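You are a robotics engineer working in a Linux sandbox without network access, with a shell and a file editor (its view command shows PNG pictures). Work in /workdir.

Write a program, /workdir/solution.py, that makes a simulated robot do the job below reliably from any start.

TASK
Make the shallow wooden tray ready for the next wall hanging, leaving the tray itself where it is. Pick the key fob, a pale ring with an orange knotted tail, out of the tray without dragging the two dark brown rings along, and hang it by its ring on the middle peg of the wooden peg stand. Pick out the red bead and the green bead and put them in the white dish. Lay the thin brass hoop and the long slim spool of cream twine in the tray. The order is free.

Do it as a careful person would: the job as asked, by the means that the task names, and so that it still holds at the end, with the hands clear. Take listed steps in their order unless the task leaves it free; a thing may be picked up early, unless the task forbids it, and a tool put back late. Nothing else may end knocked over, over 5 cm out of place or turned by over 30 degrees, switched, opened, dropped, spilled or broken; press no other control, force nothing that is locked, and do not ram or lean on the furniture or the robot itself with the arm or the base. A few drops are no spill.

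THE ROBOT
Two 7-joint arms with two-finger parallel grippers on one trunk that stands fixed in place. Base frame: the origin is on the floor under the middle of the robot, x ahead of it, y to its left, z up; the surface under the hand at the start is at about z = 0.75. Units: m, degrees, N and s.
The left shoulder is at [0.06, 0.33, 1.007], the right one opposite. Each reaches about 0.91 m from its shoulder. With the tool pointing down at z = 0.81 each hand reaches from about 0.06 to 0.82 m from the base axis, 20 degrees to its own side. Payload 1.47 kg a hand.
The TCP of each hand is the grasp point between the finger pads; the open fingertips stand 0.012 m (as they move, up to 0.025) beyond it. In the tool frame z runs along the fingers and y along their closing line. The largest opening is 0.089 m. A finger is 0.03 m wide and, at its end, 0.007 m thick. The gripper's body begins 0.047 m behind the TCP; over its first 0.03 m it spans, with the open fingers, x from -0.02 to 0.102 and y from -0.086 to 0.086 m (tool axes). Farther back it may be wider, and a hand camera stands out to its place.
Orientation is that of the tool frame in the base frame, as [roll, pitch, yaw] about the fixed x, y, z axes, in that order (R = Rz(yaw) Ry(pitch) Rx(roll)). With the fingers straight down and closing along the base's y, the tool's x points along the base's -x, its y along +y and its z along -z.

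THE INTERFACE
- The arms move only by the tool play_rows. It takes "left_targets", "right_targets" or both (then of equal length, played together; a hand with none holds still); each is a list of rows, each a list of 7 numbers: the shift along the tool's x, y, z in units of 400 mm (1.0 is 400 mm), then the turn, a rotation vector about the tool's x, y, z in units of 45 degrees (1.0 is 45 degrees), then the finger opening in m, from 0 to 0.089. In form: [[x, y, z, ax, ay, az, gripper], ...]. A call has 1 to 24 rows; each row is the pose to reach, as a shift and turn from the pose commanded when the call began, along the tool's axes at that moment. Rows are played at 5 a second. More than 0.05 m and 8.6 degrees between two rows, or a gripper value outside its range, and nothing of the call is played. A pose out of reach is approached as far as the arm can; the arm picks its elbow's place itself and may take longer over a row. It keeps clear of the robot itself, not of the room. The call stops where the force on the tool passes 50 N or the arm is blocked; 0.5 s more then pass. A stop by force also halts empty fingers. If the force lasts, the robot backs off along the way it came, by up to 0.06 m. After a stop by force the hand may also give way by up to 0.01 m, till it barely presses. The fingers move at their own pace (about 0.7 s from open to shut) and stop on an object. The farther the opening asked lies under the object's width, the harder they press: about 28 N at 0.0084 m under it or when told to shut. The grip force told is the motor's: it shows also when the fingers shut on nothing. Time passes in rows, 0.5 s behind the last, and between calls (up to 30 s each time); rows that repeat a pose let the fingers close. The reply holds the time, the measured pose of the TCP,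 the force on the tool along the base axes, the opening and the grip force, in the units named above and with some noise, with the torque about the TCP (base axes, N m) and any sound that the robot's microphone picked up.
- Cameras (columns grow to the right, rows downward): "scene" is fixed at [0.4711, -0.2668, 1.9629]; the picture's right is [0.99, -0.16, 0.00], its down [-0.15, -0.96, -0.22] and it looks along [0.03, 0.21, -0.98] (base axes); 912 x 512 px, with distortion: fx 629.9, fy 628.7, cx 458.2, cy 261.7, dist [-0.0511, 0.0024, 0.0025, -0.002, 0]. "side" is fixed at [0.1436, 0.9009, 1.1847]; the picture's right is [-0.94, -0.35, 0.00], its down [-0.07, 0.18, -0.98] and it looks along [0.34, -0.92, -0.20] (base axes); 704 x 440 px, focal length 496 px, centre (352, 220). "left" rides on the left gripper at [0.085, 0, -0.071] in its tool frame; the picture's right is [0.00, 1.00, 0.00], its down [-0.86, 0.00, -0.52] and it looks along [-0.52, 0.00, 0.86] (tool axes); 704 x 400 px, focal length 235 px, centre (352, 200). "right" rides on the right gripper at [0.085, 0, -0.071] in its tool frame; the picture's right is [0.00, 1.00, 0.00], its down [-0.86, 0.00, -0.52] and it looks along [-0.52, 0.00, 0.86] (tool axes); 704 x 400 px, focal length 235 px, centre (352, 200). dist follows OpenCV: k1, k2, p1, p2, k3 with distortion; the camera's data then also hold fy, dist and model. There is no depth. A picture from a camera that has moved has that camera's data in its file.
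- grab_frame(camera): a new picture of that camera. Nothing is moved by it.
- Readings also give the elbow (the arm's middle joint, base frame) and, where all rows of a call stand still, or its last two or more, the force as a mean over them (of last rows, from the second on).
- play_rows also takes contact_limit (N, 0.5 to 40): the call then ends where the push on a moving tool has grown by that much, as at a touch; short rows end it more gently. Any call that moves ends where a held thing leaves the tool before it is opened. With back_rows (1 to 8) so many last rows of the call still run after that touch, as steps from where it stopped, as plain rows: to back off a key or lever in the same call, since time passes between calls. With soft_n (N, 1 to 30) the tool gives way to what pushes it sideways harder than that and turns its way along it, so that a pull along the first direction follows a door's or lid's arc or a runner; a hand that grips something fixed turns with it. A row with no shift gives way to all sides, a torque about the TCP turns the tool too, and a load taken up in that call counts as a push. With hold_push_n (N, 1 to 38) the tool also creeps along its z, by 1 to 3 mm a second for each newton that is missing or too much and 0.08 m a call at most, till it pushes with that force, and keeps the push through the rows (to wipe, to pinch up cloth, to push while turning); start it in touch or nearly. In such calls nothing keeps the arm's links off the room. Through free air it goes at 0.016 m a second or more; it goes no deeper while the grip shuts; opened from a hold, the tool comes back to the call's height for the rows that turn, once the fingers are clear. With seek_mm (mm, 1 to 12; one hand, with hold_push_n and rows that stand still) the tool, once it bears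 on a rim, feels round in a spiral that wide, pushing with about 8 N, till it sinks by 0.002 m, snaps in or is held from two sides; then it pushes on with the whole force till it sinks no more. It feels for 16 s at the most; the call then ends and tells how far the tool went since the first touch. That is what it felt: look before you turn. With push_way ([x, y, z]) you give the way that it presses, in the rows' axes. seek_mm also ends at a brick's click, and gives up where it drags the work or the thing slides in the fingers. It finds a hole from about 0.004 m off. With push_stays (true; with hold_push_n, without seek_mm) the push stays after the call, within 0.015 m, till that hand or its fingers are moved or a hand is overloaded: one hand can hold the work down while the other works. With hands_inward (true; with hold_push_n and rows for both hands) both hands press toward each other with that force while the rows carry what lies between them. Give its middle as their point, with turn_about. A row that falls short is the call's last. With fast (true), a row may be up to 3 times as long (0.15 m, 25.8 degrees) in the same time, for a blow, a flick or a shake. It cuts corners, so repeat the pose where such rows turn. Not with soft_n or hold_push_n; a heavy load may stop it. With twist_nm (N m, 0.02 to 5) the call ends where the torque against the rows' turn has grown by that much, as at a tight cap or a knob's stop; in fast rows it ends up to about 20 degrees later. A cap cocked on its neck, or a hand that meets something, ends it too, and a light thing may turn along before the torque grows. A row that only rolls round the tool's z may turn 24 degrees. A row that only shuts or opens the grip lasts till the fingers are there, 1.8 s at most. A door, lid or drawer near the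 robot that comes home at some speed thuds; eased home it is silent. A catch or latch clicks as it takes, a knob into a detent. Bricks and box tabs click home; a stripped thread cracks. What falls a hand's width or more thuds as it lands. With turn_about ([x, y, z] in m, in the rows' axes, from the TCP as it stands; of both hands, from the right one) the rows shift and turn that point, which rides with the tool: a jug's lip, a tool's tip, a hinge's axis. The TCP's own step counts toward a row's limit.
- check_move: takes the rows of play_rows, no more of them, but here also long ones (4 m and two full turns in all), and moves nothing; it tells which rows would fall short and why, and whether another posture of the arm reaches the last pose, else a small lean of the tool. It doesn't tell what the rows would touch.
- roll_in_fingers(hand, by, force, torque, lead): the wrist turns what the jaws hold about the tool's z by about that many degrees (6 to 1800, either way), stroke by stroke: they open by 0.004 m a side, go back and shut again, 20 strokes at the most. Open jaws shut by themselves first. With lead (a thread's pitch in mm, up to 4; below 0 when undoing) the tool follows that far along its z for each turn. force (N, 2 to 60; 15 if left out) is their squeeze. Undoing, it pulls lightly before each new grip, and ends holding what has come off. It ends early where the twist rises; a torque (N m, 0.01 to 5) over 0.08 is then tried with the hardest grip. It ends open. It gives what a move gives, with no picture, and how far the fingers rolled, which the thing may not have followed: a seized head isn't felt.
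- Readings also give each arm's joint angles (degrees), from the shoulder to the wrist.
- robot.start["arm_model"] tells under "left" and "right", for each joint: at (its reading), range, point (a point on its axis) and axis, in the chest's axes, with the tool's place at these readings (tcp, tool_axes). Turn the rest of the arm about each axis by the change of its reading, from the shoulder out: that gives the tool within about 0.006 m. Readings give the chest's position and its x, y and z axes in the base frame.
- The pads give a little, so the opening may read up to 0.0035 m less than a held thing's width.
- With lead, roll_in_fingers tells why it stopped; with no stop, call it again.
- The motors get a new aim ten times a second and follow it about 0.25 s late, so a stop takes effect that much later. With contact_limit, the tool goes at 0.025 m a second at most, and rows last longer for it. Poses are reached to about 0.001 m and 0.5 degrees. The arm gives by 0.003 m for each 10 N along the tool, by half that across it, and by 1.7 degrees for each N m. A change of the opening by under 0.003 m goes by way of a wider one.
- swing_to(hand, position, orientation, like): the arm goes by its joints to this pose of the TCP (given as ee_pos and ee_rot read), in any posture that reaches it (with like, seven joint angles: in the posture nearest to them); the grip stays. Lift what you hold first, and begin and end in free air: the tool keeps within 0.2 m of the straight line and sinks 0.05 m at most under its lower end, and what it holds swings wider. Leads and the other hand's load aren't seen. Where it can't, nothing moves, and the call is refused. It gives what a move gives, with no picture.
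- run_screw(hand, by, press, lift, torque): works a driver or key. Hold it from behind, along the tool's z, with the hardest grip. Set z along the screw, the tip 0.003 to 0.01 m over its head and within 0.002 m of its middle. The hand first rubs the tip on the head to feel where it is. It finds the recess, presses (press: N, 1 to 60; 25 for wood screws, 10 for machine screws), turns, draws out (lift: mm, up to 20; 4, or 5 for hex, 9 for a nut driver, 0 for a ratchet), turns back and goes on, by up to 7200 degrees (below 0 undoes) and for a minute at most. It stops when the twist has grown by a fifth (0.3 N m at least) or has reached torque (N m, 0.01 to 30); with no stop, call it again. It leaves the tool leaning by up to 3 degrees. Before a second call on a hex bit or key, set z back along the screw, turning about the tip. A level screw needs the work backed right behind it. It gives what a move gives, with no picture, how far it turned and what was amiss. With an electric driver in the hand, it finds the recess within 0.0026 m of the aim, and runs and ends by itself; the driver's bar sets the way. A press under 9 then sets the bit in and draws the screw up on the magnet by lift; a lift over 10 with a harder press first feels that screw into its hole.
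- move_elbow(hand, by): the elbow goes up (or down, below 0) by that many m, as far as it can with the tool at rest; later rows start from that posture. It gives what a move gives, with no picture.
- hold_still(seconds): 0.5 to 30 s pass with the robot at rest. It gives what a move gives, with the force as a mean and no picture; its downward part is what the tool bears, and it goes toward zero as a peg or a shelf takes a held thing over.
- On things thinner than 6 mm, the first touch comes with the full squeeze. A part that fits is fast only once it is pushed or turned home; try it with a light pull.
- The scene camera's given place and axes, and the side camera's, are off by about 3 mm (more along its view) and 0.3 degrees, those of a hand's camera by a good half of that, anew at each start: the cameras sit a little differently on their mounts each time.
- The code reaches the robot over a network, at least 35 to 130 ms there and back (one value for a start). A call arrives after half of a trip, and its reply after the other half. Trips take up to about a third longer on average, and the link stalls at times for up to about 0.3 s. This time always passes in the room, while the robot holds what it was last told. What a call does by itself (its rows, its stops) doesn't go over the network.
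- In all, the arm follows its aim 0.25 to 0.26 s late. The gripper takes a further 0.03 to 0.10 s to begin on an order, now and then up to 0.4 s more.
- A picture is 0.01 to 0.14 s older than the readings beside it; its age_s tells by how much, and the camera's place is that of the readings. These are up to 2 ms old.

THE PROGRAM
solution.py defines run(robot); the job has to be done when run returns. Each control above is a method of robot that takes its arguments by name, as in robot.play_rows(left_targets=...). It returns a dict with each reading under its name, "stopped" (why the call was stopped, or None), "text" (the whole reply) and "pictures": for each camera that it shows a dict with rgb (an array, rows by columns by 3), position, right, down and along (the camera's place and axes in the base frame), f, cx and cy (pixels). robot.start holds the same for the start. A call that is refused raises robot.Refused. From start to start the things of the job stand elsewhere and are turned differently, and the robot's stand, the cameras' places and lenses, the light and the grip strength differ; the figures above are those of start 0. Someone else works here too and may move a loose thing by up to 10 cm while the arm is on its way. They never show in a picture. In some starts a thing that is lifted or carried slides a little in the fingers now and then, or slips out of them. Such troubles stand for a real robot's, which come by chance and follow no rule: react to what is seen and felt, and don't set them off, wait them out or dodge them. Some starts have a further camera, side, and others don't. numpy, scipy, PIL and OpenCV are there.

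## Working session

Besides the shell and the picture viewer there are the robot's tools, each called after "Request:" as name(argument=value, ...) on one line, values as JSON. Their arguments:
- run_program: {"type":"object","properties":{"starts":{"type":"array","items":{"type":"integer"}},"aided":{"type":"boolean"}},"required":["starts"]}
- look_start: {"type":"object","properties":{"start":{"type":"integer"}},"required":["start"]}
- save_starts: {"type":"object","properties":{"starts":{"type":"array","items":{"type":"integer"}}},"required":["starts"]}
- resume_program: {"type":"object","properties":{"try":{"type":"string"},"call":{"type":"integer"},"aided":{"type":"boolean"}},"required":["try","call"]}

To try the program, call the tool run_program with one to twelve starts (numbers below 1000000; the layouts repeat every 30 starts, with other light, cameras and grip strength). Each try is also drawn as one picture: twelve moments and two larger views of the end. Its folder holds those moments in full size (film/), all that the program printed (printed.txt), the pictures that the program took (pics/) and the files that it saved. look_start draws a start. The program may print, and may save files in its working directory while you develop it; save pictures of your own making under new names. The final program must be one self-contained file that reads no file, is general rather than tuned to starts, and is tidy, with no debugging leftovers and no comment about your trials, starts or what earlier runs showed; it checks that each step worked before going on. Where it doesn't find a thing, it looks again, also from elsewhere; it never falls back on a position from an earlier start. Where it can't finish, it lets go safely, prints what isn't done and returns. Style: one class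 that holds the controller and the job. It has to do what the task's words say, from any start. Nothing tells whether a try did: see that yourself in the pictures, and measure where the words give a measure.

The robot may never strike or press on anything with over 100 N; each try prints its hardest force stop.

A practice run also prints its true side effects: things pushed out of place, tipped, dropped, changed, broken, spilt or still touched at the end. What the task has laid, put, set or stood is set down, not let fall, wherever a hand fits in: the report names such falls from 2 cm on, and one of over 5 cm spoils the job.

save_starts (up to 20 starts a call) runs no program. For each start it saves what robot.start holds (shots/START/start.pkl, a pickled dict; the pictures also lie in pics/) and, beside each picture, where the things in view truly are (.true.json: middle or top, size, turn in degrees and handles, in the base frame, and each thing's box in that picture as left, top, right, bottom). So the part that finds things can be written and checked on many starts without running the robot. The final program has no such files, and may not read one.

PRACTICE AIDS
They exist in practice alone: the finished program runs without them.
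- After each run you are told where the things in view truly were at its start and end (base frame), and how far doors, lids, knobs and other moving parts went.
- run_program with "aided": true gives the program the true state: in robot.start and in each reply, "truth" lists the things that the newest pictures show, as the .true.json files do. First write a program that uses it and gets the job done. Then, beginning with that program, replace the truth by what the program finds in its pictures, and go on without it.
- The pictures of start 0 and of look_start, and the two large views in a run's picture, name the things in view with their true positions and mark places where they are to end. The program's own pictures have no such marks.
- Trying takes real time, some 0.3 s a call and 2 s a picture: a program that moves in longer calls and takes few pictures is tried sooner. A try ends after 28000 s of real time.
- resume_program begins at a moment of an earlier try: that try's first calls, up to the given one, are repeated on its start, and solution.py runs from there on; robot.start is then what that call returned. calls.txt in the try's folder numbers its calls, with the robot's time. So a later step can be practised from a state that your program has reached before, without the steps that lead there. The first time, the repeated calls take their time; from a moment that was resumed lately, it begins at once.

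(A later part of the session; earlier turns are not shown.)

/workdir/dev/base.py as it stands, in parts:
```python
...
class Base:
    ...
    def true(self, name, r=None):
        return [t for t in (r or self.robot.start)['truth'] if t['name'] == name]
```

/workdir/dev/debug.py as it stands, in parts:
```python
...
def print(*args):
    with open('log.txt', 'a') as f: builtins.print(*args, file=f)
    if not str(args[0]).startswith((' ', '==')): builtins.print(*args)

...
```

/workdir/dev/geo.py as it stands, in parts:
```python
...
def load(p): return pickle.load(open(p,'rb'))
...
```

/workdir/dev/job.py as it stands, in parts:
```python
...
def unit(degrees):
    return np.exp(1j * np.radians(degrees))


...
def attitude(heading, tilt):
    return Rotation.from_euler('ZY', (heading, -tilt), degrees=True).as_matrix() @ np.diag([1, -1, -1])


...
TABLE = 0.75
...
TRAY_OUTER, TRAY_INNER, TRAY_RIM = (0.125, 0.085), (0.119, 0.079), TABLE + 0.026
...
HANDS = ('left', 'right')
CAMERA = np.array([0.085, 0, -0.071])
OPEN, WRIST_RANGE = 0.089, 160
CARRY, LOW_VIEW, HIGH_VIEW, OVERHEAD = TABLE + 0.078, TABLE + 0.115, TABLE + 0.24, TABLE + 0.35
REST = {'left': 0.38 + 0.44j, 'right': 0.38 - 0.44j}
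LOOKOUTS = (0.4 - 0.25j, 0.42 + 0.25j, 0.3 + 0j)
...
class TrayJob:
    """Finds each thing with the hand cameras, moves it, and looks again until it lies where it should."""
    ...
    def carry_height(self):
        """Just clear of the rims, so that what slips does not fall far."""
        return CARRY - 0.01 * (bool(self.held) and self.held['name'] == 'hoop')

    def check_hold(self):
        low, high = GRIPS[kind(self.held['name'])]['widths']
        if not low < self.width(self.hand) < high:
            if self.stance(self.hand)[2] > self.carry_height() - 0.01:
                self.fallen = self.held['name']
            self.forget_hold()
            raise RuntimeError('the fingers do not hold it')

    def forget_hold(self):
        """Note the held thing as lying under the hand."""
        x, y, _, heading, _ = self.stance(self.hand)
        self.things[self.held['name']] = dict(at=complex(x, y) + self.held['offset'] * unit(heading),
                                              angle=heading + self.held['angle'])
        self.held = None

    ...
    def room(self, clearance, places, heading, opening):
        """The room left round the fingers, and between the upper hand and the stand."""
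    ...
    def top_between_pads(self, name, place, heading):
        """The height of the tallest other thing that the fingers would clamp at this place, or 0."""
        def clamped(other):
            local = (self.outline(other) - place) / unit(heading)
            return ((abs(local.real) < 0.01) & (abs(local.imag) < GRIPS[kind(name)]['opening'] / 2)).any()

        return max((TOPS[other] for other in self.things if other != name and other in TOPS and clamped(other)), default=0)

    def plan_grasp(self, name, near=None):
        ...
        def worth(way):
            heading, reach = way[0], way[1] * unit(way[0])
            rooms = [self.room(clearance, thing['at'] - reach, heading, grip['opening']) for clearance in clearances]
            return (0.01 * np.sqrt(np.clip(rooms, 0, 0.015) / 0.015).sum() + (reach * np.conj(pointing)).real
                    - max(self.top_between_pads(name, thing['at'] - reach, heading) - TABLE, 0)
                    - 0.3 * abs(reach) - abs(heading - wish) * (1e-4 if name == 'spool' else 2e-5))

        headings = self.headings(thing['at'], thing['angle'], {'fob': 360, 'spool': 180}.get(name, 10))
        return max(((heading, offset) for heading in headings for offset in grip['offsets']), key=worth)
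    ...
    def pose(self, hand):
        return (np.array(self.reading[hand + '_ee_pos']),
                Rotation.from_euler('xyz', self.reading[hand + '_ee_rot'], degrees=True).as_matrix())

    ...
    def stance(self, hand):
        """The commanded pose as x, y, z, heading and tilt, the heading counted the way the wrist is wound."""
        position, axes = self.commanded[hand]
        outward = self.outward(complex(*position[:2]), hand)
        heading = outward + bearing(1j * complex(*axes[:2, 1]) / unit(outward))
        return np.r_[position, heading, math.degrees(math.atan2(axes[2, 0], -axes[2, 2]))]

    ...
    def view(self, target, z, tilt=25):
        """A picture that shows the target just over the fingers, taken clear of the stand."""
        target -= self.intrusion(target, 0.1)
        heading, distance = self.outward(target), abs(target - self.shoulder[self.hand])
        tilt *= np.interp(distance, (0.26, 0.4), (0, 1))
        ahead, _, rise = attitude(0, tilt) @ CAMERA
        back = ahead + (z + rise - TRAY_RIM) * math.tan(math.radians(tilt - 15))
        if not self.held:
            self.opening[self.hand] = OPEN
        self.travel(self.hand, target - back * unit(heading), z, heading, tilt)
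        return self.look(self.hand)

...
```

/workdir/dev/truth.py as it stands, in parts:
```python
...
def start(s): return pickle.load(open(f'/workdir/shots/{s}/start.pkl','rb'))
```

```bash
cd /workdir/dev; cat debug.py; cat build.sh; ./build.sh; sed -n 55,110p ../runs/031_start7006/calls.txt | tr '\n' ';'; ls ../runs/031_start7006 ../runs/031_start7006/pics | head -60
```

```text
# ---- development wrapper (not part of the final program)
import pickle, time, traceback, glob, os, builtins


def print(*args):
    with open('log.txt', 'a') as f: builtins.print(*args, file=f)
    if not str(args[0]).startswith((' ', '==')): builtins.print(*args)

NAMES = {'tray': 'ring tray', 'dish': 'bead dish', 'stand': 'middle peg', 'hoop': 'brass hoop', 'spool': 'twine spool',
         'fob': 'knotted key fob', 'red bead': 'wooden bead', 'green bead': 'wooden bead',
         'large ring': 'large wooden ring', 'small ring': 'small wooden ring'}


def true_pose(truth, name, near):
    c = []
    for t in truth or []:
        if t['name'] == NAMES[name] and ('centre' in t or name == 'stand'):
            p = t.get('centre', t.get('top'))
            at, ang = complex(*p[:2]), t.get('yaw', 0)
            if name == 'stand': at, ang = at + 0.039, 0
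            if name == 'fob': ang += 90; at += 0.041 * unit(ang)
            c.append((at, ang, p[2]))
    return min(c, key=lambda q: abs(q[0] - near)) if c else None


class Debug(TrayJob):
    count = 0
    log = []
    seen_truth = {}

    def note_truth(self, truth, tag):
        for t in truth or []:
            if 'centre' in t and t['name'] in NAMES.values() and t['name'] != 'wooden bead':
                old = self.seen_truth.get(t['name'])
                if old and math.dist(old, t['centre']) > 0.003 and not (self.held and NAMES[self.held['name']] == t['name']):
                    print('   TRUTH', tag, t['name'], old, '->', t['centre'], 'yaw', t.get('yaw'), 'tilt', t.get('tilt'))
                self.seen_truth[t['name']] = t['centre']

    def develop(self, camera, pic):
        pic = super().develop(camera, pic)
        pic['n'], pic['truth'] = camera, self.robot.start.get('truth')
        return pic

    def look(self, camera):
        r = self.robot.grab_frame(camera=camera)
        pic = self.develop(camera, r['pictures'][camera])
        self.count += 1
        pic['n'], pic['truth'] = self.count, r.get('truth')
        self.note_truth(pic['truth'], f'pic {self.count}')
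        keep = {k: v for k, v in pic.items() if k not in ('lab', 'rgb', 'free')}
        keep.update(camera=camera, width=self.width(camera) if camera in HANDS else None, held=self.held and dict(self.held),
                    things=dict(self.things), png=cv2.imencode('.png', pic['rgb'][..., ::-1])[1])
        pickle.dump(keep, open(f'v{self.count:03d}.pkl', 'wb'))
        print(f'  pic {self.count} {camera}')
        return pic

    def err(self, name, pic, thing):
        t = true_pose(pic['truth'], name, thing['at'])
        if not t: return f"{thing['at']:.3f} a={thing['angle']:.0f} s={thing['score']:.2f}"
        e = (thing['at'] - t[0]) * 1000
        return f"e=({e.real:.1f},{e.imag:.1f}) a={thing['angle']:.0f}/{t[1]:.0f} s={thing['score']:.2f}"

    def find(self, name, pic, near, half, ground=None):
        t0 = time.process_time()
        found = super().find(name, pic, near, half, ground)
        self.log.append((pic['n'], name, near, half, self.ground(near) if ground is None else ground))
        pickle.dump(self.log, open('finds.pkl', 'wb'))
        print(f"    find {name} in {pic['n']} half {half}:", ' | '.join(self.err(name, pic, f) for f in found[:2]), f'{time.process_time() - t0:.1f}s')
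        return found

    def find_rings(self, pic):
        super().find_rings(pic)
        print('    rings', [self.err(n, pic, self.things[n]) for n in DARK_RINGS if n in self.things])

    def find_held_ring(self, pic):
        ring = super().find_held_ring(pic)
        print('    held ring', np.round(ring * 1000, 1), [(t['centre'], t.get('yaw'), t.get('tilt')) for t in pic['truth'] or [] if t['name'] == NAMES['fob']])
        return ring

    def find_held_spool(self, pic):
        v = super().find_held_spool(pic)
        x, y, z, heading, _ = self.stance(self.hand)
        print(f'    held spool {v * 1000:.1f}', [(np.round((complex(*t['centre'][:2]) - complex(x, y)) / unit(heading) * 1000, 1), t['tilt']) for t in pic['truth'] or [] if t['name'] == NAMES['spool']])
        return v

    def swing_to_rest(self, hand):
        super().swing_to_rest(hand)
        r = self.reading
        print(f"  t={r['t']:.1f} swing {np.round(self.stance(hand), 3).tolist()} j={[round(j) for j in r[hand + '_joint angles']]}", r['stopped'] or '')

    def tail_under_peg(self, pic):
        v = super().tail_under_peg(pic)
        print(f'    tail {v:.2f}')
        return v

    def play(self, hand, poses, **options):
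        try:
            return super().play(hand, poses, **options)
        finally:
            r = self.reading
            e = (self.pose(hand)[0] - poses[-1][0]) * 1000
            print(f"  t={r['t']:.1f} {hand[0]} n={len(poses)} {np.round(self.stance(hand), 3).tolist()} e={np.round(e, 1).tolist()} w={r[hand + '_width']} F={r[hand + '_force']} j={[round(j) for j in r[hand + '_joint angles']]}",
                  options or '', (r['stopped'] or '')[:90], r.get('sound') or r.get('sounds') or '')
            if 'heard' in r['text'] or 'sound' in r['text']: print('   ', [l for l in r['text'].splitlines() if 'heard' in l or 'sound' in l])

    def put_away(self, name):
        print('==', name)
        return super().put_away(name)

    def survey(self):
        self.note_truth(self.robot.start.get('truth'), 'start')
        super().survey()


def run(robot):
    for f in glob.glob('v[0-9][0-9][0-9].pkl') + glob.glob('log.txt'): os.remove(f)
    Debug(robot).run()
#!/bin/sh
cd /workdir/dev && if [ "$1" = final ]; then cp job.py ../solution.py; else cat job.py debug.py > ../solution.py; fi; python3 -m py_compile ../solution.py && rm -rf ../__pycache__
55 133.3 s play_rows;56 133.3 s grab_frame;57 137.4 s play_rows;58 137.5 s grab_frame;59 140.3 s play_rows;60 144.7 s play_rows;61 147.3 s play_rows;62 148.9 s play_rows;63 151.5 s play_rows;64 152.7 s play_rows;65 152.7 s grab_frame;66 159.1 s swing_to;67 162.0 s play_rows;68 162.1 s grab_frame;69 163.6 s play_rows;70 165.1 s play_rows;71 165.9 s play_rows;72 167.1 s play_rows;73 167.1 s grab_frame;74 168.7 s play_rows;75 170.3 s play_rows;76 171.2 s play_rows;77 172.4 s play_rows;78 172.5 s grab_frame;79 174.0 s play_rows;80 175.6 s play_rows;81 176.3 s play_rows;82 177.5 s play_rows;83 177.6 s grab_frame;84 179.1 s play_rows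;85 179.9 s play_rows;86 181.7 s play_rows;87 182.4 s play_rows;88 183.7 s play_rows;89 183.8 s grab_frame;90 184.8 s play_rows;91 186.4 s play_rows;92 187.1 s play_rows;93 188.3 s play_rows;94 188.4 s grab_frame;95 190.0 s play_rows;96 191.9 s play_rows;97 192.9 s play_rows;98 194.1 s play_rows;99 194.1 s grab_frame;100 195.7 s play_rows;101 197.5 s play_rows;102 198.2 s play_rows;103 199.4 s play_rows;104 199.5 s grab_frame;105 201.1 s play_rows;106 202.6 s play_rows;107 203.4 s play_rows;108 204.6 s play_rows;109 204.6 s grab_frame;110 207.4 s play_rows;../runs/031_start7006:
calls.txt
film
film.png
pics
printed.txt
solution.py

../runs/031_start7006/pics:
000_left.json
000_left.png
000_right.json
000_right.png
000_scene.json
000_scene.png
000_side.json
000_side.png
009_right.json
009_right.png
012_right.json
012_right.png
014_right.json
014_right.png
017_right.json
017_right.png
025_right.json
025_right.png
034_right.json
034_right.png
037_right.json
037_right.png
040_right.json
040_right.png
049_right.json
049_right.png
057_right.json
057_right.png
060_right.json
060_right.png
063_right.json
063_right.png
073_right.json
073_right.png
075_right.json
075_right.png
084_right.json
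084_right.png
088_right.json
088_right.png
093_right.json
093_right.png
099_right.json
099_right.png
104_right.json
104_right.png
111_right.json
111_right.png
116_right.json
116_right.png
122_right.json
```

Request:
run_program(starts=[7006], aided=true)

```text
start 7006: the program ran to its end; ended at 271 s after 148 calls; force stops 0; side effects: none; picture: runs/032_start7006/film.png
truly, at the start (base frame, m): knotted key fob middle [0.323, 0.055, 0.761], turned 178.0 degrees; middle peg top [0.675, -0.18, 1.138], turned -90.0 degrees; wooden bead middle [0.247, 0.028, 0.767], turned 88.0 degrees; bead dish middle [0.51, -0.08, 0.767], turned 90.0 degrees; wooden bead middle [0.25, 0.093, 0.767], turned 88.0 degrees; brass hoop middle [0.251, -0.314, 0.752], turned -2.0 degrees; ring tray top [0.287, 0.016, 0.755], turned 88.0 degrees; twine spool middle [0.664, 0.27, 0.77], turned -124.0 degrees; ring tray middle [0.287, 0.016, 0.763], turned 88.0 degrees; small wooden ring middle [0.324, -0.065, 0.761], turned 88.0 degrees; large wooden ring middle [0.249, -0.058, 0.761], turned 88.0 degrees
truly, at the end (base frame, m): knotted key fob middle [0.688, -0.18, 1.078], turned -90.0 degrees; middle peg top [0.675, -0.18, 1.138], turned -90.0 degrees; wooden bead middle [0.49, -0.104, 0.766], turned 104.0 degrees; bead dish middle [0.51, -0.08, 0.767], turned 90.0 degrees; wooden bead middle [0.542, -0.068, 0.766], turned 114.0 degrees; brass hoop middle [0.251, -0.314, 0.752], turned -2.0 degrees; ring tray top [0.287, 0.016, 0.755], turned 88.0 degrees; twine spool middle [0.274, 0.042, 0.775], turned -158.0 degrees; ring tray middle [0.287, 0.016, 0.763], turned 88.0 degrees; small wooden ring middle [0.324, -0.065, 0.761], turned 88.0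 degrees; large wooden ring middle [0.249, -0.058, 0.761], turned 88.0 degrees; half-knotted macrame middle [0.382, 0.533, 0.762], turned 90.0 degrees; working cord middle [0.353, 0.388, 0.752]; working cord middle [0.362, 0.379, 0.752]; working cord middle [0.37, 0.371, 0.752]; working cord middle [0.386, 0.364, 0.752]
truly, parts that move: phone side button slides from 0 (shut) to 1 (open) mm: -0 at the start, -0 to -0 on the way, -0 at the end
hoop: the arm does not reach that far.
hoop: the arm does not reach that far.
hoop: the arm does not reach that far.
hoop: the arm does not reach that far.
hoop: the arm does not reach that far.
hoop: the arm does not reach that far.
hoop: the arm does not reach that far.
hoop: the arm does not reach that far.
Not in its place: hoop.
```

```bash
cd /workdir; awk '/== hoop/{f=1} f{print; n++} n>32{exit}' runs/032_start7006/log.txt | cut -c1-260; python3 - <<'E'
import pickle,glob
s=pickle.load(open(sorted(glob.glob('/workdir/shots/*/start.pkl'))[0],'rb'))
import pprint; pprint.pprint(s['arm_model']['right'],width=200,compact=True)
E
```

```text
== hoop
    find hoop in left half 0.6: e=(0.5,-2.1) a=-0/-2 s=0.69 | e=(-113.3,5.7) a=0/-2 s=0.09 0.1s
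    find hoop in right half 0.6: e=(-1.8,1.9) a=0/-2 s=0.65 | e=(-191.3,-13.6) a=-2/-2 s=0.14 0.1s
  t=160.0 swing [0.38, -0.44, 1.1, 0.048, 15.2] j=[-8, -40, -10, 133, -2, 71, -16] 
  t=162.8 r n=10 [0.209, -0.319, 0.866, 4.022, -0.1] e=[-0.6, 0.3, 1.6] w=0.0886 F=[0.9, -0.1, 0.1] j=[-13, -82, 21, 181, 22, 81, -17]   
  pic 16 right
    find hoop in 16 half 0.12: e=(0.7,0.3) a=-1/-2 s=0.94 0.1s
  t=164.4 r n=4 [0.214, -0.325, 0.862, 3.398, -0.3] e=[-37.4, 48.1, 34.0] w=0.0206 F=[0.1, 0.4, 0.2] j=[-17, -80, 24, 181, 24, 79, -21]   
  t=165.2 r n=4 [0.214, -0.325, 0.862, 3.399, -0.3] e=[-37.4, 48.1, 34.1] w=0.0206 F=[0.4, -0.6, 0.4] j=[-17, -80, 24, 181, 24, 79, -21]   
hoop: the arm does not reach that far.
  t=166.7 r n=5 [0.214, -0.325, 0.862, 3.399, -0.3] e=[0.0, 0.0, 0.0] w=0.0326 F=[0.0, 0.6, 0.1] j=[-17, -80, 24, 181, 24, 79, -21]   
  t=167.5 r n=1 [0.214, -0.325, 0.862, 3.399, -0.3] e=[0.0, 0.0, 0.0] w=0.0326 F=[-0.4, -0.6, -0.6] j=[-17, -80, 24, 181, 24, 79, -21]   
  t=168.7 r n=3 [0.212, -0.321, 0.864, 4.13, -0.149] e=[3.8, -7.3, -2.9] w=0.0889 F=[-0.1, 0.6, -1.1] j=[-17, -80, 24, 181, 24, 79, -21]   
  pic 17 right
    find hoop in 17 half 0.12: e=(1.2,0.2) a=2/-2 s=0.94 0.1s
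  t=170.2 r n=4 [0.214, -0.325, 0.862, 3.399, -0.3] e=[-41.0, 48.1, 34.1] w=0.0195 F=[0.1, 0.1, -0.1] j=[-17, -80, 24, 181, 24, 79, -21]   
  t=171.0 r n=4 [0.214, -0.325, 0.862, 3.399, -0.3] e=[-41.0, 48.1, 34.1] w=0.0195 F=[0.6, 0.0, -0.3] j=[-17, -80, 24, 181, 24, 79, -21]   
hoop: the arm does not reach that far.
  t=172.6 r n=5 [0.214, -0.325, 0.862, 3.399, -0.3] e=[0.0, 0.0, 0.0] w=0.0316 F=[-0.5, 0.3, -0.2] j=[-17, -80, 24, 181, 24, 79, -21]   
  t=173.3 r n=1 [0.214, -0.325, 0.862, 3.399, -0.3] e=[0.0, 0.0, 0.0] w=0.0316 F=[0.0, -0.5, 0.0] j=[-17, -80, 24, 181, 24, 79, -21]   
  t=174.6 r n=3 [0.212, -0.321, 0.864, 4.113, -0.099] e=[3.4, -7.3, -2.8] w=0.0889 F=[0.4, 0.5, 0.9] j=[-17, -80, 24, 181, 24, 79, -21]   
  pic 18 right
    find hoop in 18 half 0.12: e=(1.1,0.2) a=-0/-2 s=0.94 0.1s
  t=175.7 r n=4 [0.214, -0.325, 0.862, 3.399, -0.2] e=[-38.5, 48.1, 34.2] w=0.0196 F=[-0.1, 0.6, 0.7] j=[-17, -80, 24, 181, 24, 79, -21]   
  t=176.4 r n=4 [0.214, -0.325, 0.862, 3.399, -0.2] e=[-38.5, 48.1, 34.2] w=0.0196 F=[0.4, 0.9, 0.6] j=[-17, -80, 24, 181, 24, 79, -21]   
hoop: the arm does not reach that far.
  t=178.0 r n=5 [0.214, -0.325, 0.862, 3.399, -0.2] e=[0.0, 0.0, 0.0] w=0.0319 F=[0.1, 0.5, -0.5] j=[-17, -80, 24, 181, 24, 79, -21]   
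  t=178.8 r n=1 [0.214, -0.325, 0.862, 3.399, -0.2] e=[0.0, 0.0, 0.0] w=0.0319 F=[0.5, -0.3, -0.5] j=[-17, -80, 24, 181, 24, 79, -21]   
  t=180.0 r n=3 [0.212, -0.321, 0.864, 4.115, -0.099] e=[3.5, -7.4, -2.8] w=0.0887 F=[0.0, 1.0, -0.5] j=[-17, -80, 24, 181, 24, 79, -21]   
  pic 19 right
    find hoop in 19 half 0.12: e=(1.1,0.2) a=-0/-2 s=0.93 | e=(-105.6,-42.1) a=1/-2 s=0.09 0.1s
  t=181.7 r n=4 [0.214, -0.325, 0.862, 3.399, -0.2] e=[-38.4, 48.1, 34.2] w=0.0197 F=[0.5, 0.0, -0.1] j=[-17, -80, 24, 181, 24, 79, -21]   
  t=182.4 r n=4 [0.214, -0.325, 0.862, 3.399, -0.2] e=[-38.4, 48.1, 34.2] w=0.0197 F=[-0.9, -0.9, 0.1] j=[-17, -80, 24, 181, 24, 79, -21]   
{'at': [39.7, -17.23, 2.15, 85.97, 0.75, 111.25, -137.94],
 'axis': [[0.0, 0.0, 1.0], [-0.6388, 0.7694, 0.0], [-0.2279, -0.1892, 0.9551], [-0.6659, 0.746, -0.0111], [0.6926, 0.6237, 0.3624], [-0.6695, 0.7428, 0.0012], [-0.0009, 0.0008, -1.0]],
 'point': [[0.06, -0.33, 0.0], [0.06, -0.33, 0.0], [-0.0068, -0.3854, 0.2799], [0.0305, -0.3519, 0.2954], [0.2463, -0.1564, 0.4917], [0.2463, -0.1564, 0.4917], [0.3026, -0.1055, 0.3947]],
 'range': [[-175.0, 175.0], [-116.0, 118.0], [-175.0, 175.0], [-3.0, 181.0], [-175.0, 175.0], [-95.0, 178.0], [-175.0, 175.0]],
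 'slides': [False, False, False, False, False, False, False],
 'tcp': [0.3025, -0.1054, 0.2449],
 'tool_axes': [[-1.0, 0.0006, 0.0009], [0.0006, 1.0, 0.0008], [-0.0009, 0.0008, -1.0]]}
```

View /workdir/runs/032_start7006/film.png

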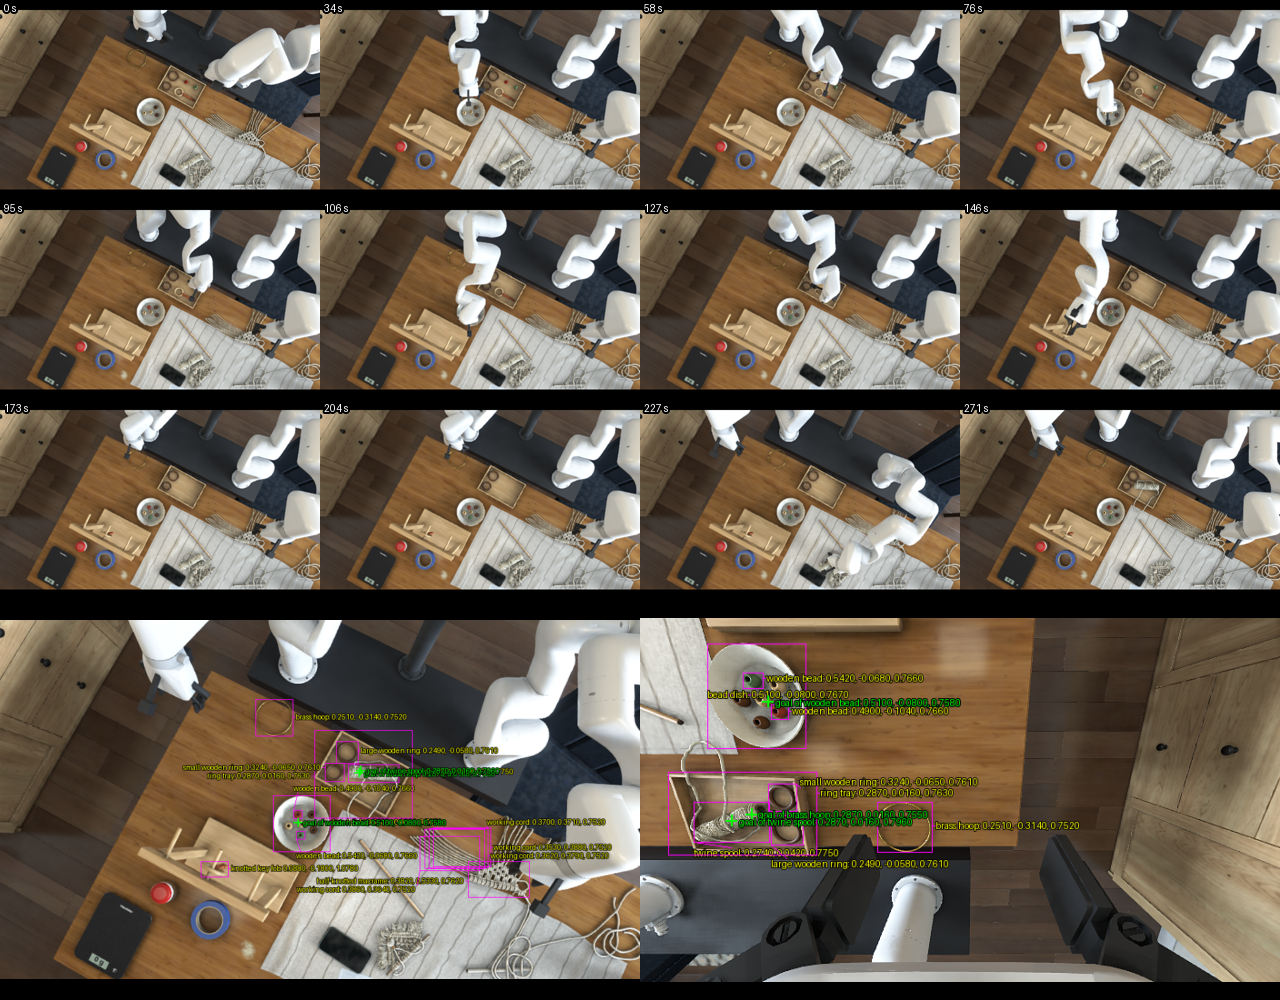

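```bash
cd /workdir; sed -n 62,75p runs/032_start7006/calls.txt | tr '\n' ';'; echo; for d in runs/*_start16 runs/*_start246 runs/*_start46; do [ -f $d/log.txt ] && { echo $d; awk '/== hoop/{f=1} f{print; n++} n>14{exit}' $d/log.txt | grep ' t=' | cut -c1-200; }; done 2>/dev/null | tail -24
echo; echo "nearest approaches to the shoulder / j4 in all logs:"
python3 - <<'E'
import re,glob,math
out=[]
for f in glob.glob('/workdir/runs/0[23]*_start*/log.txt'):
    best=None
    for l in open(f):
        m=re.search(r't=([\d.]+) ([lr]) n=\d+ \[([^\]]*)\] e=\[([^\]]*)\].* j=\[([^\]]*)\]',l)
        if not m: continue
        p=[float(x) for x in m[3].split(',')]; j=[int(x) for x in m[5].split(',')]
        d=math.hypot(p[0]-0.06,p[1]-(0.33 if m[2]=='l' else -0.33))
        if best is None or d<best[0]: best=(round(d,3),f.split('/')[-2],m[2],p,m[4],j)
    if best: out.append(best)
for b in sorted(out)[:14]: print(b)
E
```

```text
62 150.4 s play_rows;63 153.0 s play_rows;64 154.1 s play_rows;65 154.2 s grab_frame;66 160.0 s swing_to;67 162.8 s play_rows;68 162.9 s grab_frame;69 164.4 s play_rows;70 165.2 s play_rows;71 166.7 s play_rows;72 167.5 s play_rows;73 168.7 s play_rows;74 168.8 s grab_frame;75 170.2 s play_rows;
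runs/030_start246
  t=157.1 swing [0.38, -0.44, 1.1, -0.052, 15.1] j=[6, -42, -19, 133, -11, 72, -8] 
  t=159.4 r n=9 [0.364, -0.338, 0.865, -1.358, 21.015] e=[-0.7, 0.4, -0.5] w=0.0888 F=[0.3, 0.4, 0.8] j=[4, -39, -10, 176, -13, 22, 8]   
  t=161.4 r n=5 [0.438, -0.285, 0.828, 0.61, 0.0] e=[1.7, 2.6, 0.7] w=0.0196 F=[0.6, -0.2, -0.8] j=[16, -3, -9, 146, -1, 37, 7]   
  t=162.5 r n=2 [0.437, -0.285, 0.829, 0.61, 0.0] e=[0.2, 0.2, 0.5] w=0.0196 F=[-1.2, 0.1, 0.4] j=[16, -3, -9, 146, -1, 37, 7]   
  t=165.1 r n=10 [0.436, -0.286, 0.783, 0.555, 0.0] e=[-1.4, -1.9, 0.5] w=0.0196 F=[0.6, -0.2, 0.6] j=[16, 4, -9, 148, 1, 28, 5] {'contact_limit': 2}  
  t=166.7 r n=7 [0.436, -0.286, 0.775, 0.5, 0.0] e=[-0.4, 0.4, 8.4] w=0.0196 F=[-0.8, 0.6, 0.5] j=[16, 6, -9, 148, 2, 27, 5] {'contact_limit': 2} stopped in row 6 (right hand): the force on the tool c
  t=167.9 r n=3 [0.436, -0.286, 0.775, 0.5, -0.0] e=[-0.1, -0.5, 1.3] w=0.0196 F=[0.6, 1.2, 2.8] j=[16, 6, -9, 148, 2, 26, 5]   
  t=169.8 r n=5 [0.435, -0.286, 0.775, 0.6, -0.0] e=[-0.6, -0.3, 0.5] w=0.0064 F=[0.6, -0.2, 3.7] j=[16, 5, -9, 148, 2, 26, 4]   

nearest approaches to the shoulder / j4 in all logs:
(0.149, '032_start7006', 'r', [0.209, -0.319, 0.866, 4.022, -0.1], '-0.6, 0.3, 1.6', [-13, -82, 21, 181, 22, 81, -17])
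(0.185, '024_start5', 'r', [0.245, -0.337, 0.865, -1.706, 0.2], '-1.4, -1.6, -0.2', [6, -63, -11, 178, -10, 65, 7])
(0.214, '023_start26', 'r', [0.273, -0.314, 0.865, 4.157, 0.1], '-1.0, 1.1, 0.0', [-2, -51, 8, 174, 8, 57, -6])
(0.222, '026_start2', 'r', [0.282, -0.339, 0.865, -2.044, 1.121], '-1.3, -1.8, 0.0', [5, -49, -9, 173, -8, 55, 6])
(0.223, '027_start2', 'r', [0.283, -0.338, 0.865, -1.893, 1.221], '0.4, -0.4, -0.9', [6, -48, -9, 173, -8, 54, 6])
(0.226, '030_start122', 'r', [0.286, -0.333, 0.865, -0.303, 1.653], '1.2, -2.4, -0.7', [-7, -48, 8, 173, 7, 53, -6])
(0.229, '027_start8', 'r', [0.279, -0.398, 0.865, -16.974, 2.864], '-1.4, -0.9, -0.3', [-16, -48, -1, 174, -2, 52, 1])
(0.233, '030_start308', 'r', [0.283, -0.397, 0.865, -16.563, 3.708], '-0.3, -0.5, -0.3', [-7, -49, -12, 173, -12, 52, 8])
(0.236, '028_start11', 'r', [0.286, -0.262, 0.866, 16.353, 4.688], '-5.2, 0.4, 1.1', [21, -49, -5, 174, -5, 51, 4])
(0.236, '030_start401', 'r', [0.287, -0.266, 0.865, 15.934, 4.117], '0.3, -1.6, -0.5', [21, -48, -7, 173, -7, 50, 5])
(0.243, '030_start215', 'r', [0.297, -0.275, 0.865, 12.904, 5.849], '0.3, 1.0, 0.4', [7, -47, 8, 173, 8, 48, -6])
(0.244, '023_start777777', 'r', [0.3, -0.285, 0.865, 10.565, 6.311], '-1.3, -0.3, -0.3', [18, -48, -9, 174, -9, 48, 7])
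(0.244, '027_start5', 'r', [0.298, -0.275, 0.864, 13.23, 6.695], '-2.0, -2.3, -1.2', [18, -48, -7, 175, -8, 47, 5])
(0.245, '023_start512345', 'r', [0.299, -0.277, 0.865, 12.367, 6.316], '-1.4, 0.9, -0.4', [16, -47, -4, 174, -4, 47, 3])
```

```bash
cd /workdir; ls shots | wc -l; python3 - <<'E'
import json,glob,math
rows=[]
for d in glob.glob('/workdir/shots/*'):
    s=d.split('/')[-1]
    seen={}
    for f in glob.glob(d+'/**/*.true.json',recursive=True):
        j=json.load(open(f))
        things=j if isinstance(j,list) else j.get('things',j)
        for t in things:
            if t['name'] in('brass hoop','twine spool','ring tray','bead dish') and 'centre' in t: seen[t['name']]=t['centre']
    if 'brass hoop' in seen:
        h=seen['brass hoop']; rows.append((round(math.hypot(h[0]-0.06,abs(h[1])-0.33),3),s,int(s)%30,h,seen.get('twine spool')))
for r in sorted(rows)[:16]: print(r)
E
```

```text
40
(0.192, '16', 16, [0.251, -0.314, 0.752], [0.664, 0.27, 0.77])
(0.26, '26', 26, [0.319, -0.308, 0.752], [0.664, 0.27, 0.77])
(0.269, '2', 2, [0.329, -0.338, 0.752], [0.714, 0.32, 0.77])
(0.269, '32', 2, [0.329, -0.338, 0.752], [0.714, 0.32, 0.77])
(0.271, '19', 19, [0.331, -0.32, 0.752], [0.664, 0.27, 0.77])
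(0.278, '38', 8, [0.324, -0.418, 0.752], [0.714, 0.27, 0.77])
(0.278, '8', 8, [0.324, -0.418, 0.752], [0.714, 0.27, 0.77])
(0.286, '11', 11, [0.335, -0.252, 0.752], [0.714, 0.22, 0.77])
(0.295, '27', 27, [0.351, -0.279, 0.752], [0.714, 0.27, 0.77])
(0.296, '18', 18, [0.355, -0.35, 0.752], [0.664, 0.27, 0.77])
(0.296, '35', 5, [0.349, -0.265, 0.752], [0.714, 0.27, 0.77])
(0.296, '5', 5, [0.349, -0.265, 0.752], [0.714, 0.27, 0.77])
(0.306, '20', 20, [0.366, -0.322, 0.752], [0.664, 0.32, 0.77])
(0.312, '39', 9, [0.36, -0.245, 0.752], [0.764, 0.22, 0.77])
(0.312, '9', 9, [0.36, -0.245, 0.752], [0.764, 0.22, 0.77])
(0.318, '22', 22, [0.377, -0.309, 0.752], [0.764, 0.27, 0.77])
```

```bash
cd /workdir; ls -d runs/*_start16; for d in runs/*_start16; do f=$d/log.txt; [ -f $f ] || f=$d/printed.txt; echo $f; awk '/== hoop/{f=1} f{print; n++} n>16{exit}' $f | grep 't=' | cut -c1-200; done | tail -24
cat > dev/probe.py <<'E'


def run(robot):
    self = TrayJob.__new__(TrayJob)
    self.robot, self.reading = robot, robot.start
    self.shoulder = {'left': 0.06 + 0.33j, 'right': 0.06 - 0.33j}
    self.commanded = {hand: self.pose(hand) for hand in HANDS}
    self.opening = dict.fromkeys(HANDS, OPEN); self.held = None; self.hand = 'right'; self.things = {}
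    def rows(place, z, heading, tilt, n=6):
        position, axes = self.commanded['right']
        qs = np.linspace(self.stance('right'), [place.real, place.imag, z, heading, tilt], n + 1)[1:]
        return [np.r_[axes.T @ (q[:3] - position) / 0.4, Rotation.from_matrix(axes.T @ attitude(*q[3:])).as_rotvec(degrees=True) / 45, 0.089].tolist() for q in qs]
    print(self.stance('right'), self.reading['right_joint angles'])
    for place, z, h in ((0.251 - 0.373j, 0.828, 0), (0.251 - 0.373j, 0.865, 0), (0.31 - 0.314j, 0.828, 0), (0.31 - 0.314j, 0.865, 0), (0.251 - 0.255j, 0.828, 0), (0.209 - 0.319j, 0.95, 0)):
        print(place, z, robot.check_move(right_targets=rows(place, z, h, 0))['text'][:600])
    r = robot.play_rows(right_targets=rows(0.251 - 0.373j, 0.828, 0, 0))
    print(r['text'])
E
cat dev/job.py dev/probe.py > solution.py
```

```text
runs/021_start16
runs/021_start16/printed.txt
  t=279.4 swing [0.38, -0.44, 1.1, 0.226, 14.9] j=[6, -42, -19, 133, -10, 73, -9] 
  t=282.4 r n=10 [0.21, -0.314, 0.864, 5.185, 0.15] e=[-0.2, 3.3, -2.0] w=0.0887 F=[-0.3, 0.2, -0.4] j=[30, -84, -28, 181, -29, 83, 25]   
  t=284.3 r n=5 [0.256, -0.375, 0.829, 8.142, -0.15] e=[-1.1, -2.2, 1.5] w=0.0197 F=[-0.5, -0.2, 0.2] j=[24, -62, -49, 176, -48, 66, 12]   
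  t=285.5 r n=2 [0.257, -0.376, 0.829, 8.142, -0.15] e=[0.3, -0.6, 0.7] w=0.0197 F=[0.6, -0.5, -0.3] j=[25, -62, -50, 176, -48, 65, 13]   
  t=288.1 r n=10 [0.257, -0.376, 0.783, 8.171, 0.075] e=[0.6, -0.5, -0.1] w=0.0197 F=[0.6, -0.2, -0.2] j=[26, -49, -61, 178, -59, 50, 15] {'contact_limit': 2}  
  t=289.8 r n=7 [0.258, -0.376, 0.775, 8.2, 0.3] e=[0.6, -0.1, 8.4] w=0.0197 F=[0.1, 0.3, -0.4] j=[27, -46, -63, 178, -61, 47, 16] {'contact_limit': 2} stopped in row 5 (right hand): the force on the 
  t=290.9 r n=3 [0.258, -0.376, 0.775, 8.2, 0.3] e=[0.2, 0.5, 1.4] w=0.0197 F=[1.7, -0.9, 2.5] j=[27, -46, -63, 178, -61, 47, 16]   
  t=293.0 r n=5 [0.258, -0.376, 0.775, 8.2, 0.25] e=[-0.4, 0.5, 0.4] w=0.0064 F=[0.9, 0.8, 3.2] j=[27, -46, -63, 178, -61, 47, 16]   
  t=294.8 r n=5 [0.258, -0.375, 0.775, 8.15, 0.175] e=[-0.2, 0.8, 0.4] w=0.0198 F=[-1.1, 1.2, 5.8] j=[27, -46, -63, 178, -61, 47, 16]   
  t=296.0 r n=3 [0.267, -0.373, 0.777, 17.992, -0.05] e=[0.9, 0.1, -2.5] w=0.0198 F=[0.0, 0.1, 0.2] j=[32, -44, -64, 176, -61, 46, 9]   
```

Request:
resume_program(try="032_start7006", call=68, aided=true)

```text
start 7006: the program ran to its end; ended at 163 s after 7 calls; force stops 0; side effects: none; picture: runs/033_start7006/film.png
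truly, at the start (base frame, m): knotted key fob middle [0.323, 0.055, 0.761], turned 178.0 degrees; middle peg top [0.675, -0.18, 1.138], turned -90.0 degrees; wooden bead middle [0.247, 0.028, 0.767], turned 88.0 degrees; bead dish middle [0.51, -0.08, 0.767], turned 90.0 degrees; wooden bead middle [0.25, 0.093, 0.767], turned 88.0 degrees; brass hoop middle [0.251, -0.314, 0.752], turned -2.0 degrees; ring tray top [0.287, 0.016, 0.755], turned 88.0 degrees; twine spool middle [0.664, 0.27, 0.77], turned -124.0 degrees; ring tray middle [0.287, 0.016, 0.763], turned 88.0 degrees; small wooden ring middle [0.324, -0.065, 0.761], turned 88.0 degrees; large wooden ring middle [0.249, -0.058, 0.761], turned 88.0 degrees
truly, at the end (base frame, m): knotted key fob middle [0.687, -0.18, 1.078], turned -91.0 degrees; middle peg top [0.675, -0.18, 1.138], turned -90.0 degrees; wooden bead middle [0.49, -0.103, 0.766], turned 104.0 degrees; bead dish middle [0.51, -0.08, 0.767], turned 90.0 degrees; wooden bead middle [0.542, -0.068, 0.766], turned 114.0 degrees; brass hoop middle [0.251, -0.314, 0.752], turned -2.0 degrees; ring tray top [0.287, 0.016, 0.755], turned 88.0 degrees; twine spool middle [0.664, 0.27, 0.77], turned -124.0 degrees; ring tray middle [0.287, 0.016, 0.763], turned 88.0 degrees; small wooden ring middle [0.324, -0.065, 0.761], turned 88.0 degrees; large wooden ring middle [0.249, -0.057, 0.761], turned 88.0 degrees; half-knotted macrame middle [0.382, 0.533, 0.762], turned 90.0 degrees; working cord middle [0.353, 0.388, 0.752]; working cord middle [0.362, 0.379, 0.752]; working cord middle [0.37, 0.371, 0.752]; working cord middle [0.386, 0.364, 0.752]
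[ 0.2082     -0.3189      0.8659      3.9994764  -0.30000046] [-13.1, -81.6, 21.3, 181.1, 21.5, 80.9, -17.6]
(0.251-0.373j) 0.828 right hand would fall short: row 1, 2, 3, 4, 5, 6 (row 1: the arm would meet the robot's body; short by 0.004 m and 0.0 degrees; another posture of the arm reaches the last pose)
(0.251-0.373j) 0.865 every row is in reach
(0.31-0.314j) 0.828 every row is in reach
(0.31-0.314j) 0.865 every row is in reach
(0.251-0.255j) 0.828 every row is in reach
(0.209-0.319j) 0.95 every row is in reach
t: 162.6
left_ee_pos: [0.3796, 0.4398, 1.1001]
left_ee_rot: [179.7, -14.9, -0.1]
left_force: [-0.1, -0.2, 1.2]
left_moment: [0.01, 0.0, -0.02]
left_width: 0.089
left_grip_force: 0.1
left_joint angles: [-11.6, -39.2, -7.7, 132.9, 0.0, 71.9, -18.3]
left_elbow: [-0.0836, 0.3097, 1.2674]
right_ee_pos: [0.2131, -0.324, 0.8619]
right_ee_rot: [-179.8, 0.2, 3.6]
right_force: [0.4, -0.3, -0.8]
right_moment: [-0.01, 0.0, 0.01]
right_width: 0.0888
right_grip_force: 0.0
right_joint angles: [-17.0, -79.9, 24.2, 181.0, 24.4, 79.2, -21.1]
right_elbow: [-0.2041, -0.2315, 1.1055]
right hand out of reach, approached as far as the arm can: row 1 (row 1: the arm would meet the robot's body; short by 0.005 m and 0.0 degrees)
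right joints allow a turn about the tool's z of: [0.0, -80.0]
chest position: [0.0001, 0.0, 1.007]
chest axes: [[1.0, 0.0, 0.0], [0.0, 1.0, 0.0], [0.0, 0.0, 1.0]]
```

```bash
cd /workdir/dev; python3 - <<'E'
s=open('job.py').read()
def rep(a,b):
    global s
    assert s.count(a)==1,a
    s=s.replace(a,b)
rep("""OPEN, WRIST_RANGE = 0.089, 160
""","""OPEN, WRIST_RANGE = 0.089, 160
FOLDED = 0.25  # with the hand much nearer to its shoulder than this, the arm meets itself
""")
rep("""        back = ahead + (z + rise - TRAY_RIM) * math.tan(math.radians(tilt - 15))
""","""        back = min(ahead + (z + rise - TRAY_RIM) * math.tan(math.radians(tilt - 15)), distance - FOLDED)
""")
rep("""            heading, reach = way[0], way[1] * unit(way[0])
            rooms = [self.room(clearance, thing['at'] - reach, heading, grip['opening']) for clearance in clearances]
            return (0.01 * np.sqrt(np.clip(rooms, 0, 0.015) / 0.015).sum() + (reach * np.conj(pointing)).real
                    - max(self.top_between_pads(name, thing['at'] - reach, heading) - TABLE, 0)
""","""            heading, reach = way[0], way[1] * unit(way[0])
            place = thing['at'] - reach
            rooms = [self.room(clearance, place, heading, grip['opening']) for clearance in clearances]
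            return (0.01 * np.sqrt(np.clip(rooms, 0, 0.015) / 0.015).sum() + (reach * np.conj(pointing)).real
                    - max(self.top_between_pads(name, place, heading) - TABLE, 0)
                    - 0.5 * max(FOLDED - abs(place - self.shoulder[self.hand]), 0)
""")
rep("""            if self.stance(self.hand)[2] > self.carry_height() - 0.01:
                self.fallen = self.held['name']
            self.forget_hold()
            raise RuntimeError('the fingers do not hold it')
""","""            if self.stance(self.hand)[2] > self.carry_height() - 0.01:
                self.fallen = self.held['name']
            self.forget_hold()
            raise RuntimeError('it slipped out on the way' if self.fallen else 'the fingers do not hold it')
""")
open('job.py','w').write(s)
E
./build.sh
python3 - <<'E'
import re,glob,math,collections
rng=[(-175,175),(-116,118),(-175,175),(-3,181),(-175,175),(-95,178),(-175,175)]
n=0; marg=collections.defaultdict(list)
for f in sorted(glob.glob('/workdir/runs/02[3-9]_start*/log.txt')+glob.glob('/workdir/runs/030_start*/log.txt')):
    for l in open(f):
        m=re.search(r't=([\d.]+) ([lr]) n=\d+ \[([^\]]*)\] e=\[([^\]]*)\].* j=\[([^\]]*)\](.*)',l)
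        if not m: continue
        n+=1
        e=[float(x) for x in m[4].split(',')]; j=[int(x) for x in m[5].split(',')]
        if math.hypot(*e)>12 and 'stopped' not in m[6]: print(f.split('/')[-2],l.strip()[:190])
        for k,(a,b) in enumerate(rng): marg[k].append((min(j[k]-a,b-j[k]),f.split('/')[-2],m[1],m[3]))
print(n)
for k in marg: print(k+1,sorted(marg[k])[:3])
E
```

```text
6456
1 [(-1, '025_start17', '350.9', '0.284, -0.062, 0.865, 50.042, 25.0'), (2, '025_start17', '368.0', '0.29, -0.058, 0.865, 49.785, 25.0'), (3, '025_start17', '327.8', '0.311, -0.066, 0.865, 46.388, 25.0')]
2 [(31, '023_start20011', '157.9', '0.542, -0.133, 1.076, 0.211, 90.045'), (32, '023_start20011', '137.5', '0.531, -0.175, 1.089, -0.692, 89.884'), (32, '023_start20011', '159.1', '0.541, -0.131, 1.077, 0.211, 90.035')]
3 [(21, '028_start4', '266.9', '0.483, -0.182, 1.089, 0.19, 89.867'), (23, '028_start4', '288.6', '0.494, -0.131, 1.077, -0.033, 89.956'), (24, '028_start4', '287.4', '0.507, -0.13, 1.076, 0.017, 90.055')]
4 [(3, '024_start5', '202.6', '0.245, -0.337, 0.865, -1.706, 0.2'), (4, '023_start512345', '52.3', '0.268, -0.097, 0.865, 48.221, 23.465'), (4, '024_start5', '328.5', '0.285, -0.125, 0.864, 42.173, 21.211')]
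5 [(7, '025_start17', '525.1', '0.642, -0.191, 1.081, 0.15, 89.927'), (9, '025_start17', '519.2', '0.589, -0.226, 1.089, 0.503, 89.921'), (9, '025_start17', '526.5', '0.61, -0.191, 1.082, 0.125, 89.974')]
6 [(10, '030_start184', '299.0', '0.492, -0.129, 1.078, -0.463, 89.986'), (11, '023_start25', '266.6', '0.541, -0.13, 1.077, -0.316, 89.954'), (11, '026_start0', '348.5', '0.538, -0.131, 1.075, 0.16, 89.995')]
7 [(-1, '028_start11', '218.3', '0.717, -0.23, 1.086, 0.045, 89.981'), (0, '023_start300123', '157.5', '0.768, -0.18, 1.072, 0.0, 89.908'), (0, '023_start300123', '159.5', '0.768, -0.18, 1.072, 0.05, 89.907')]
```

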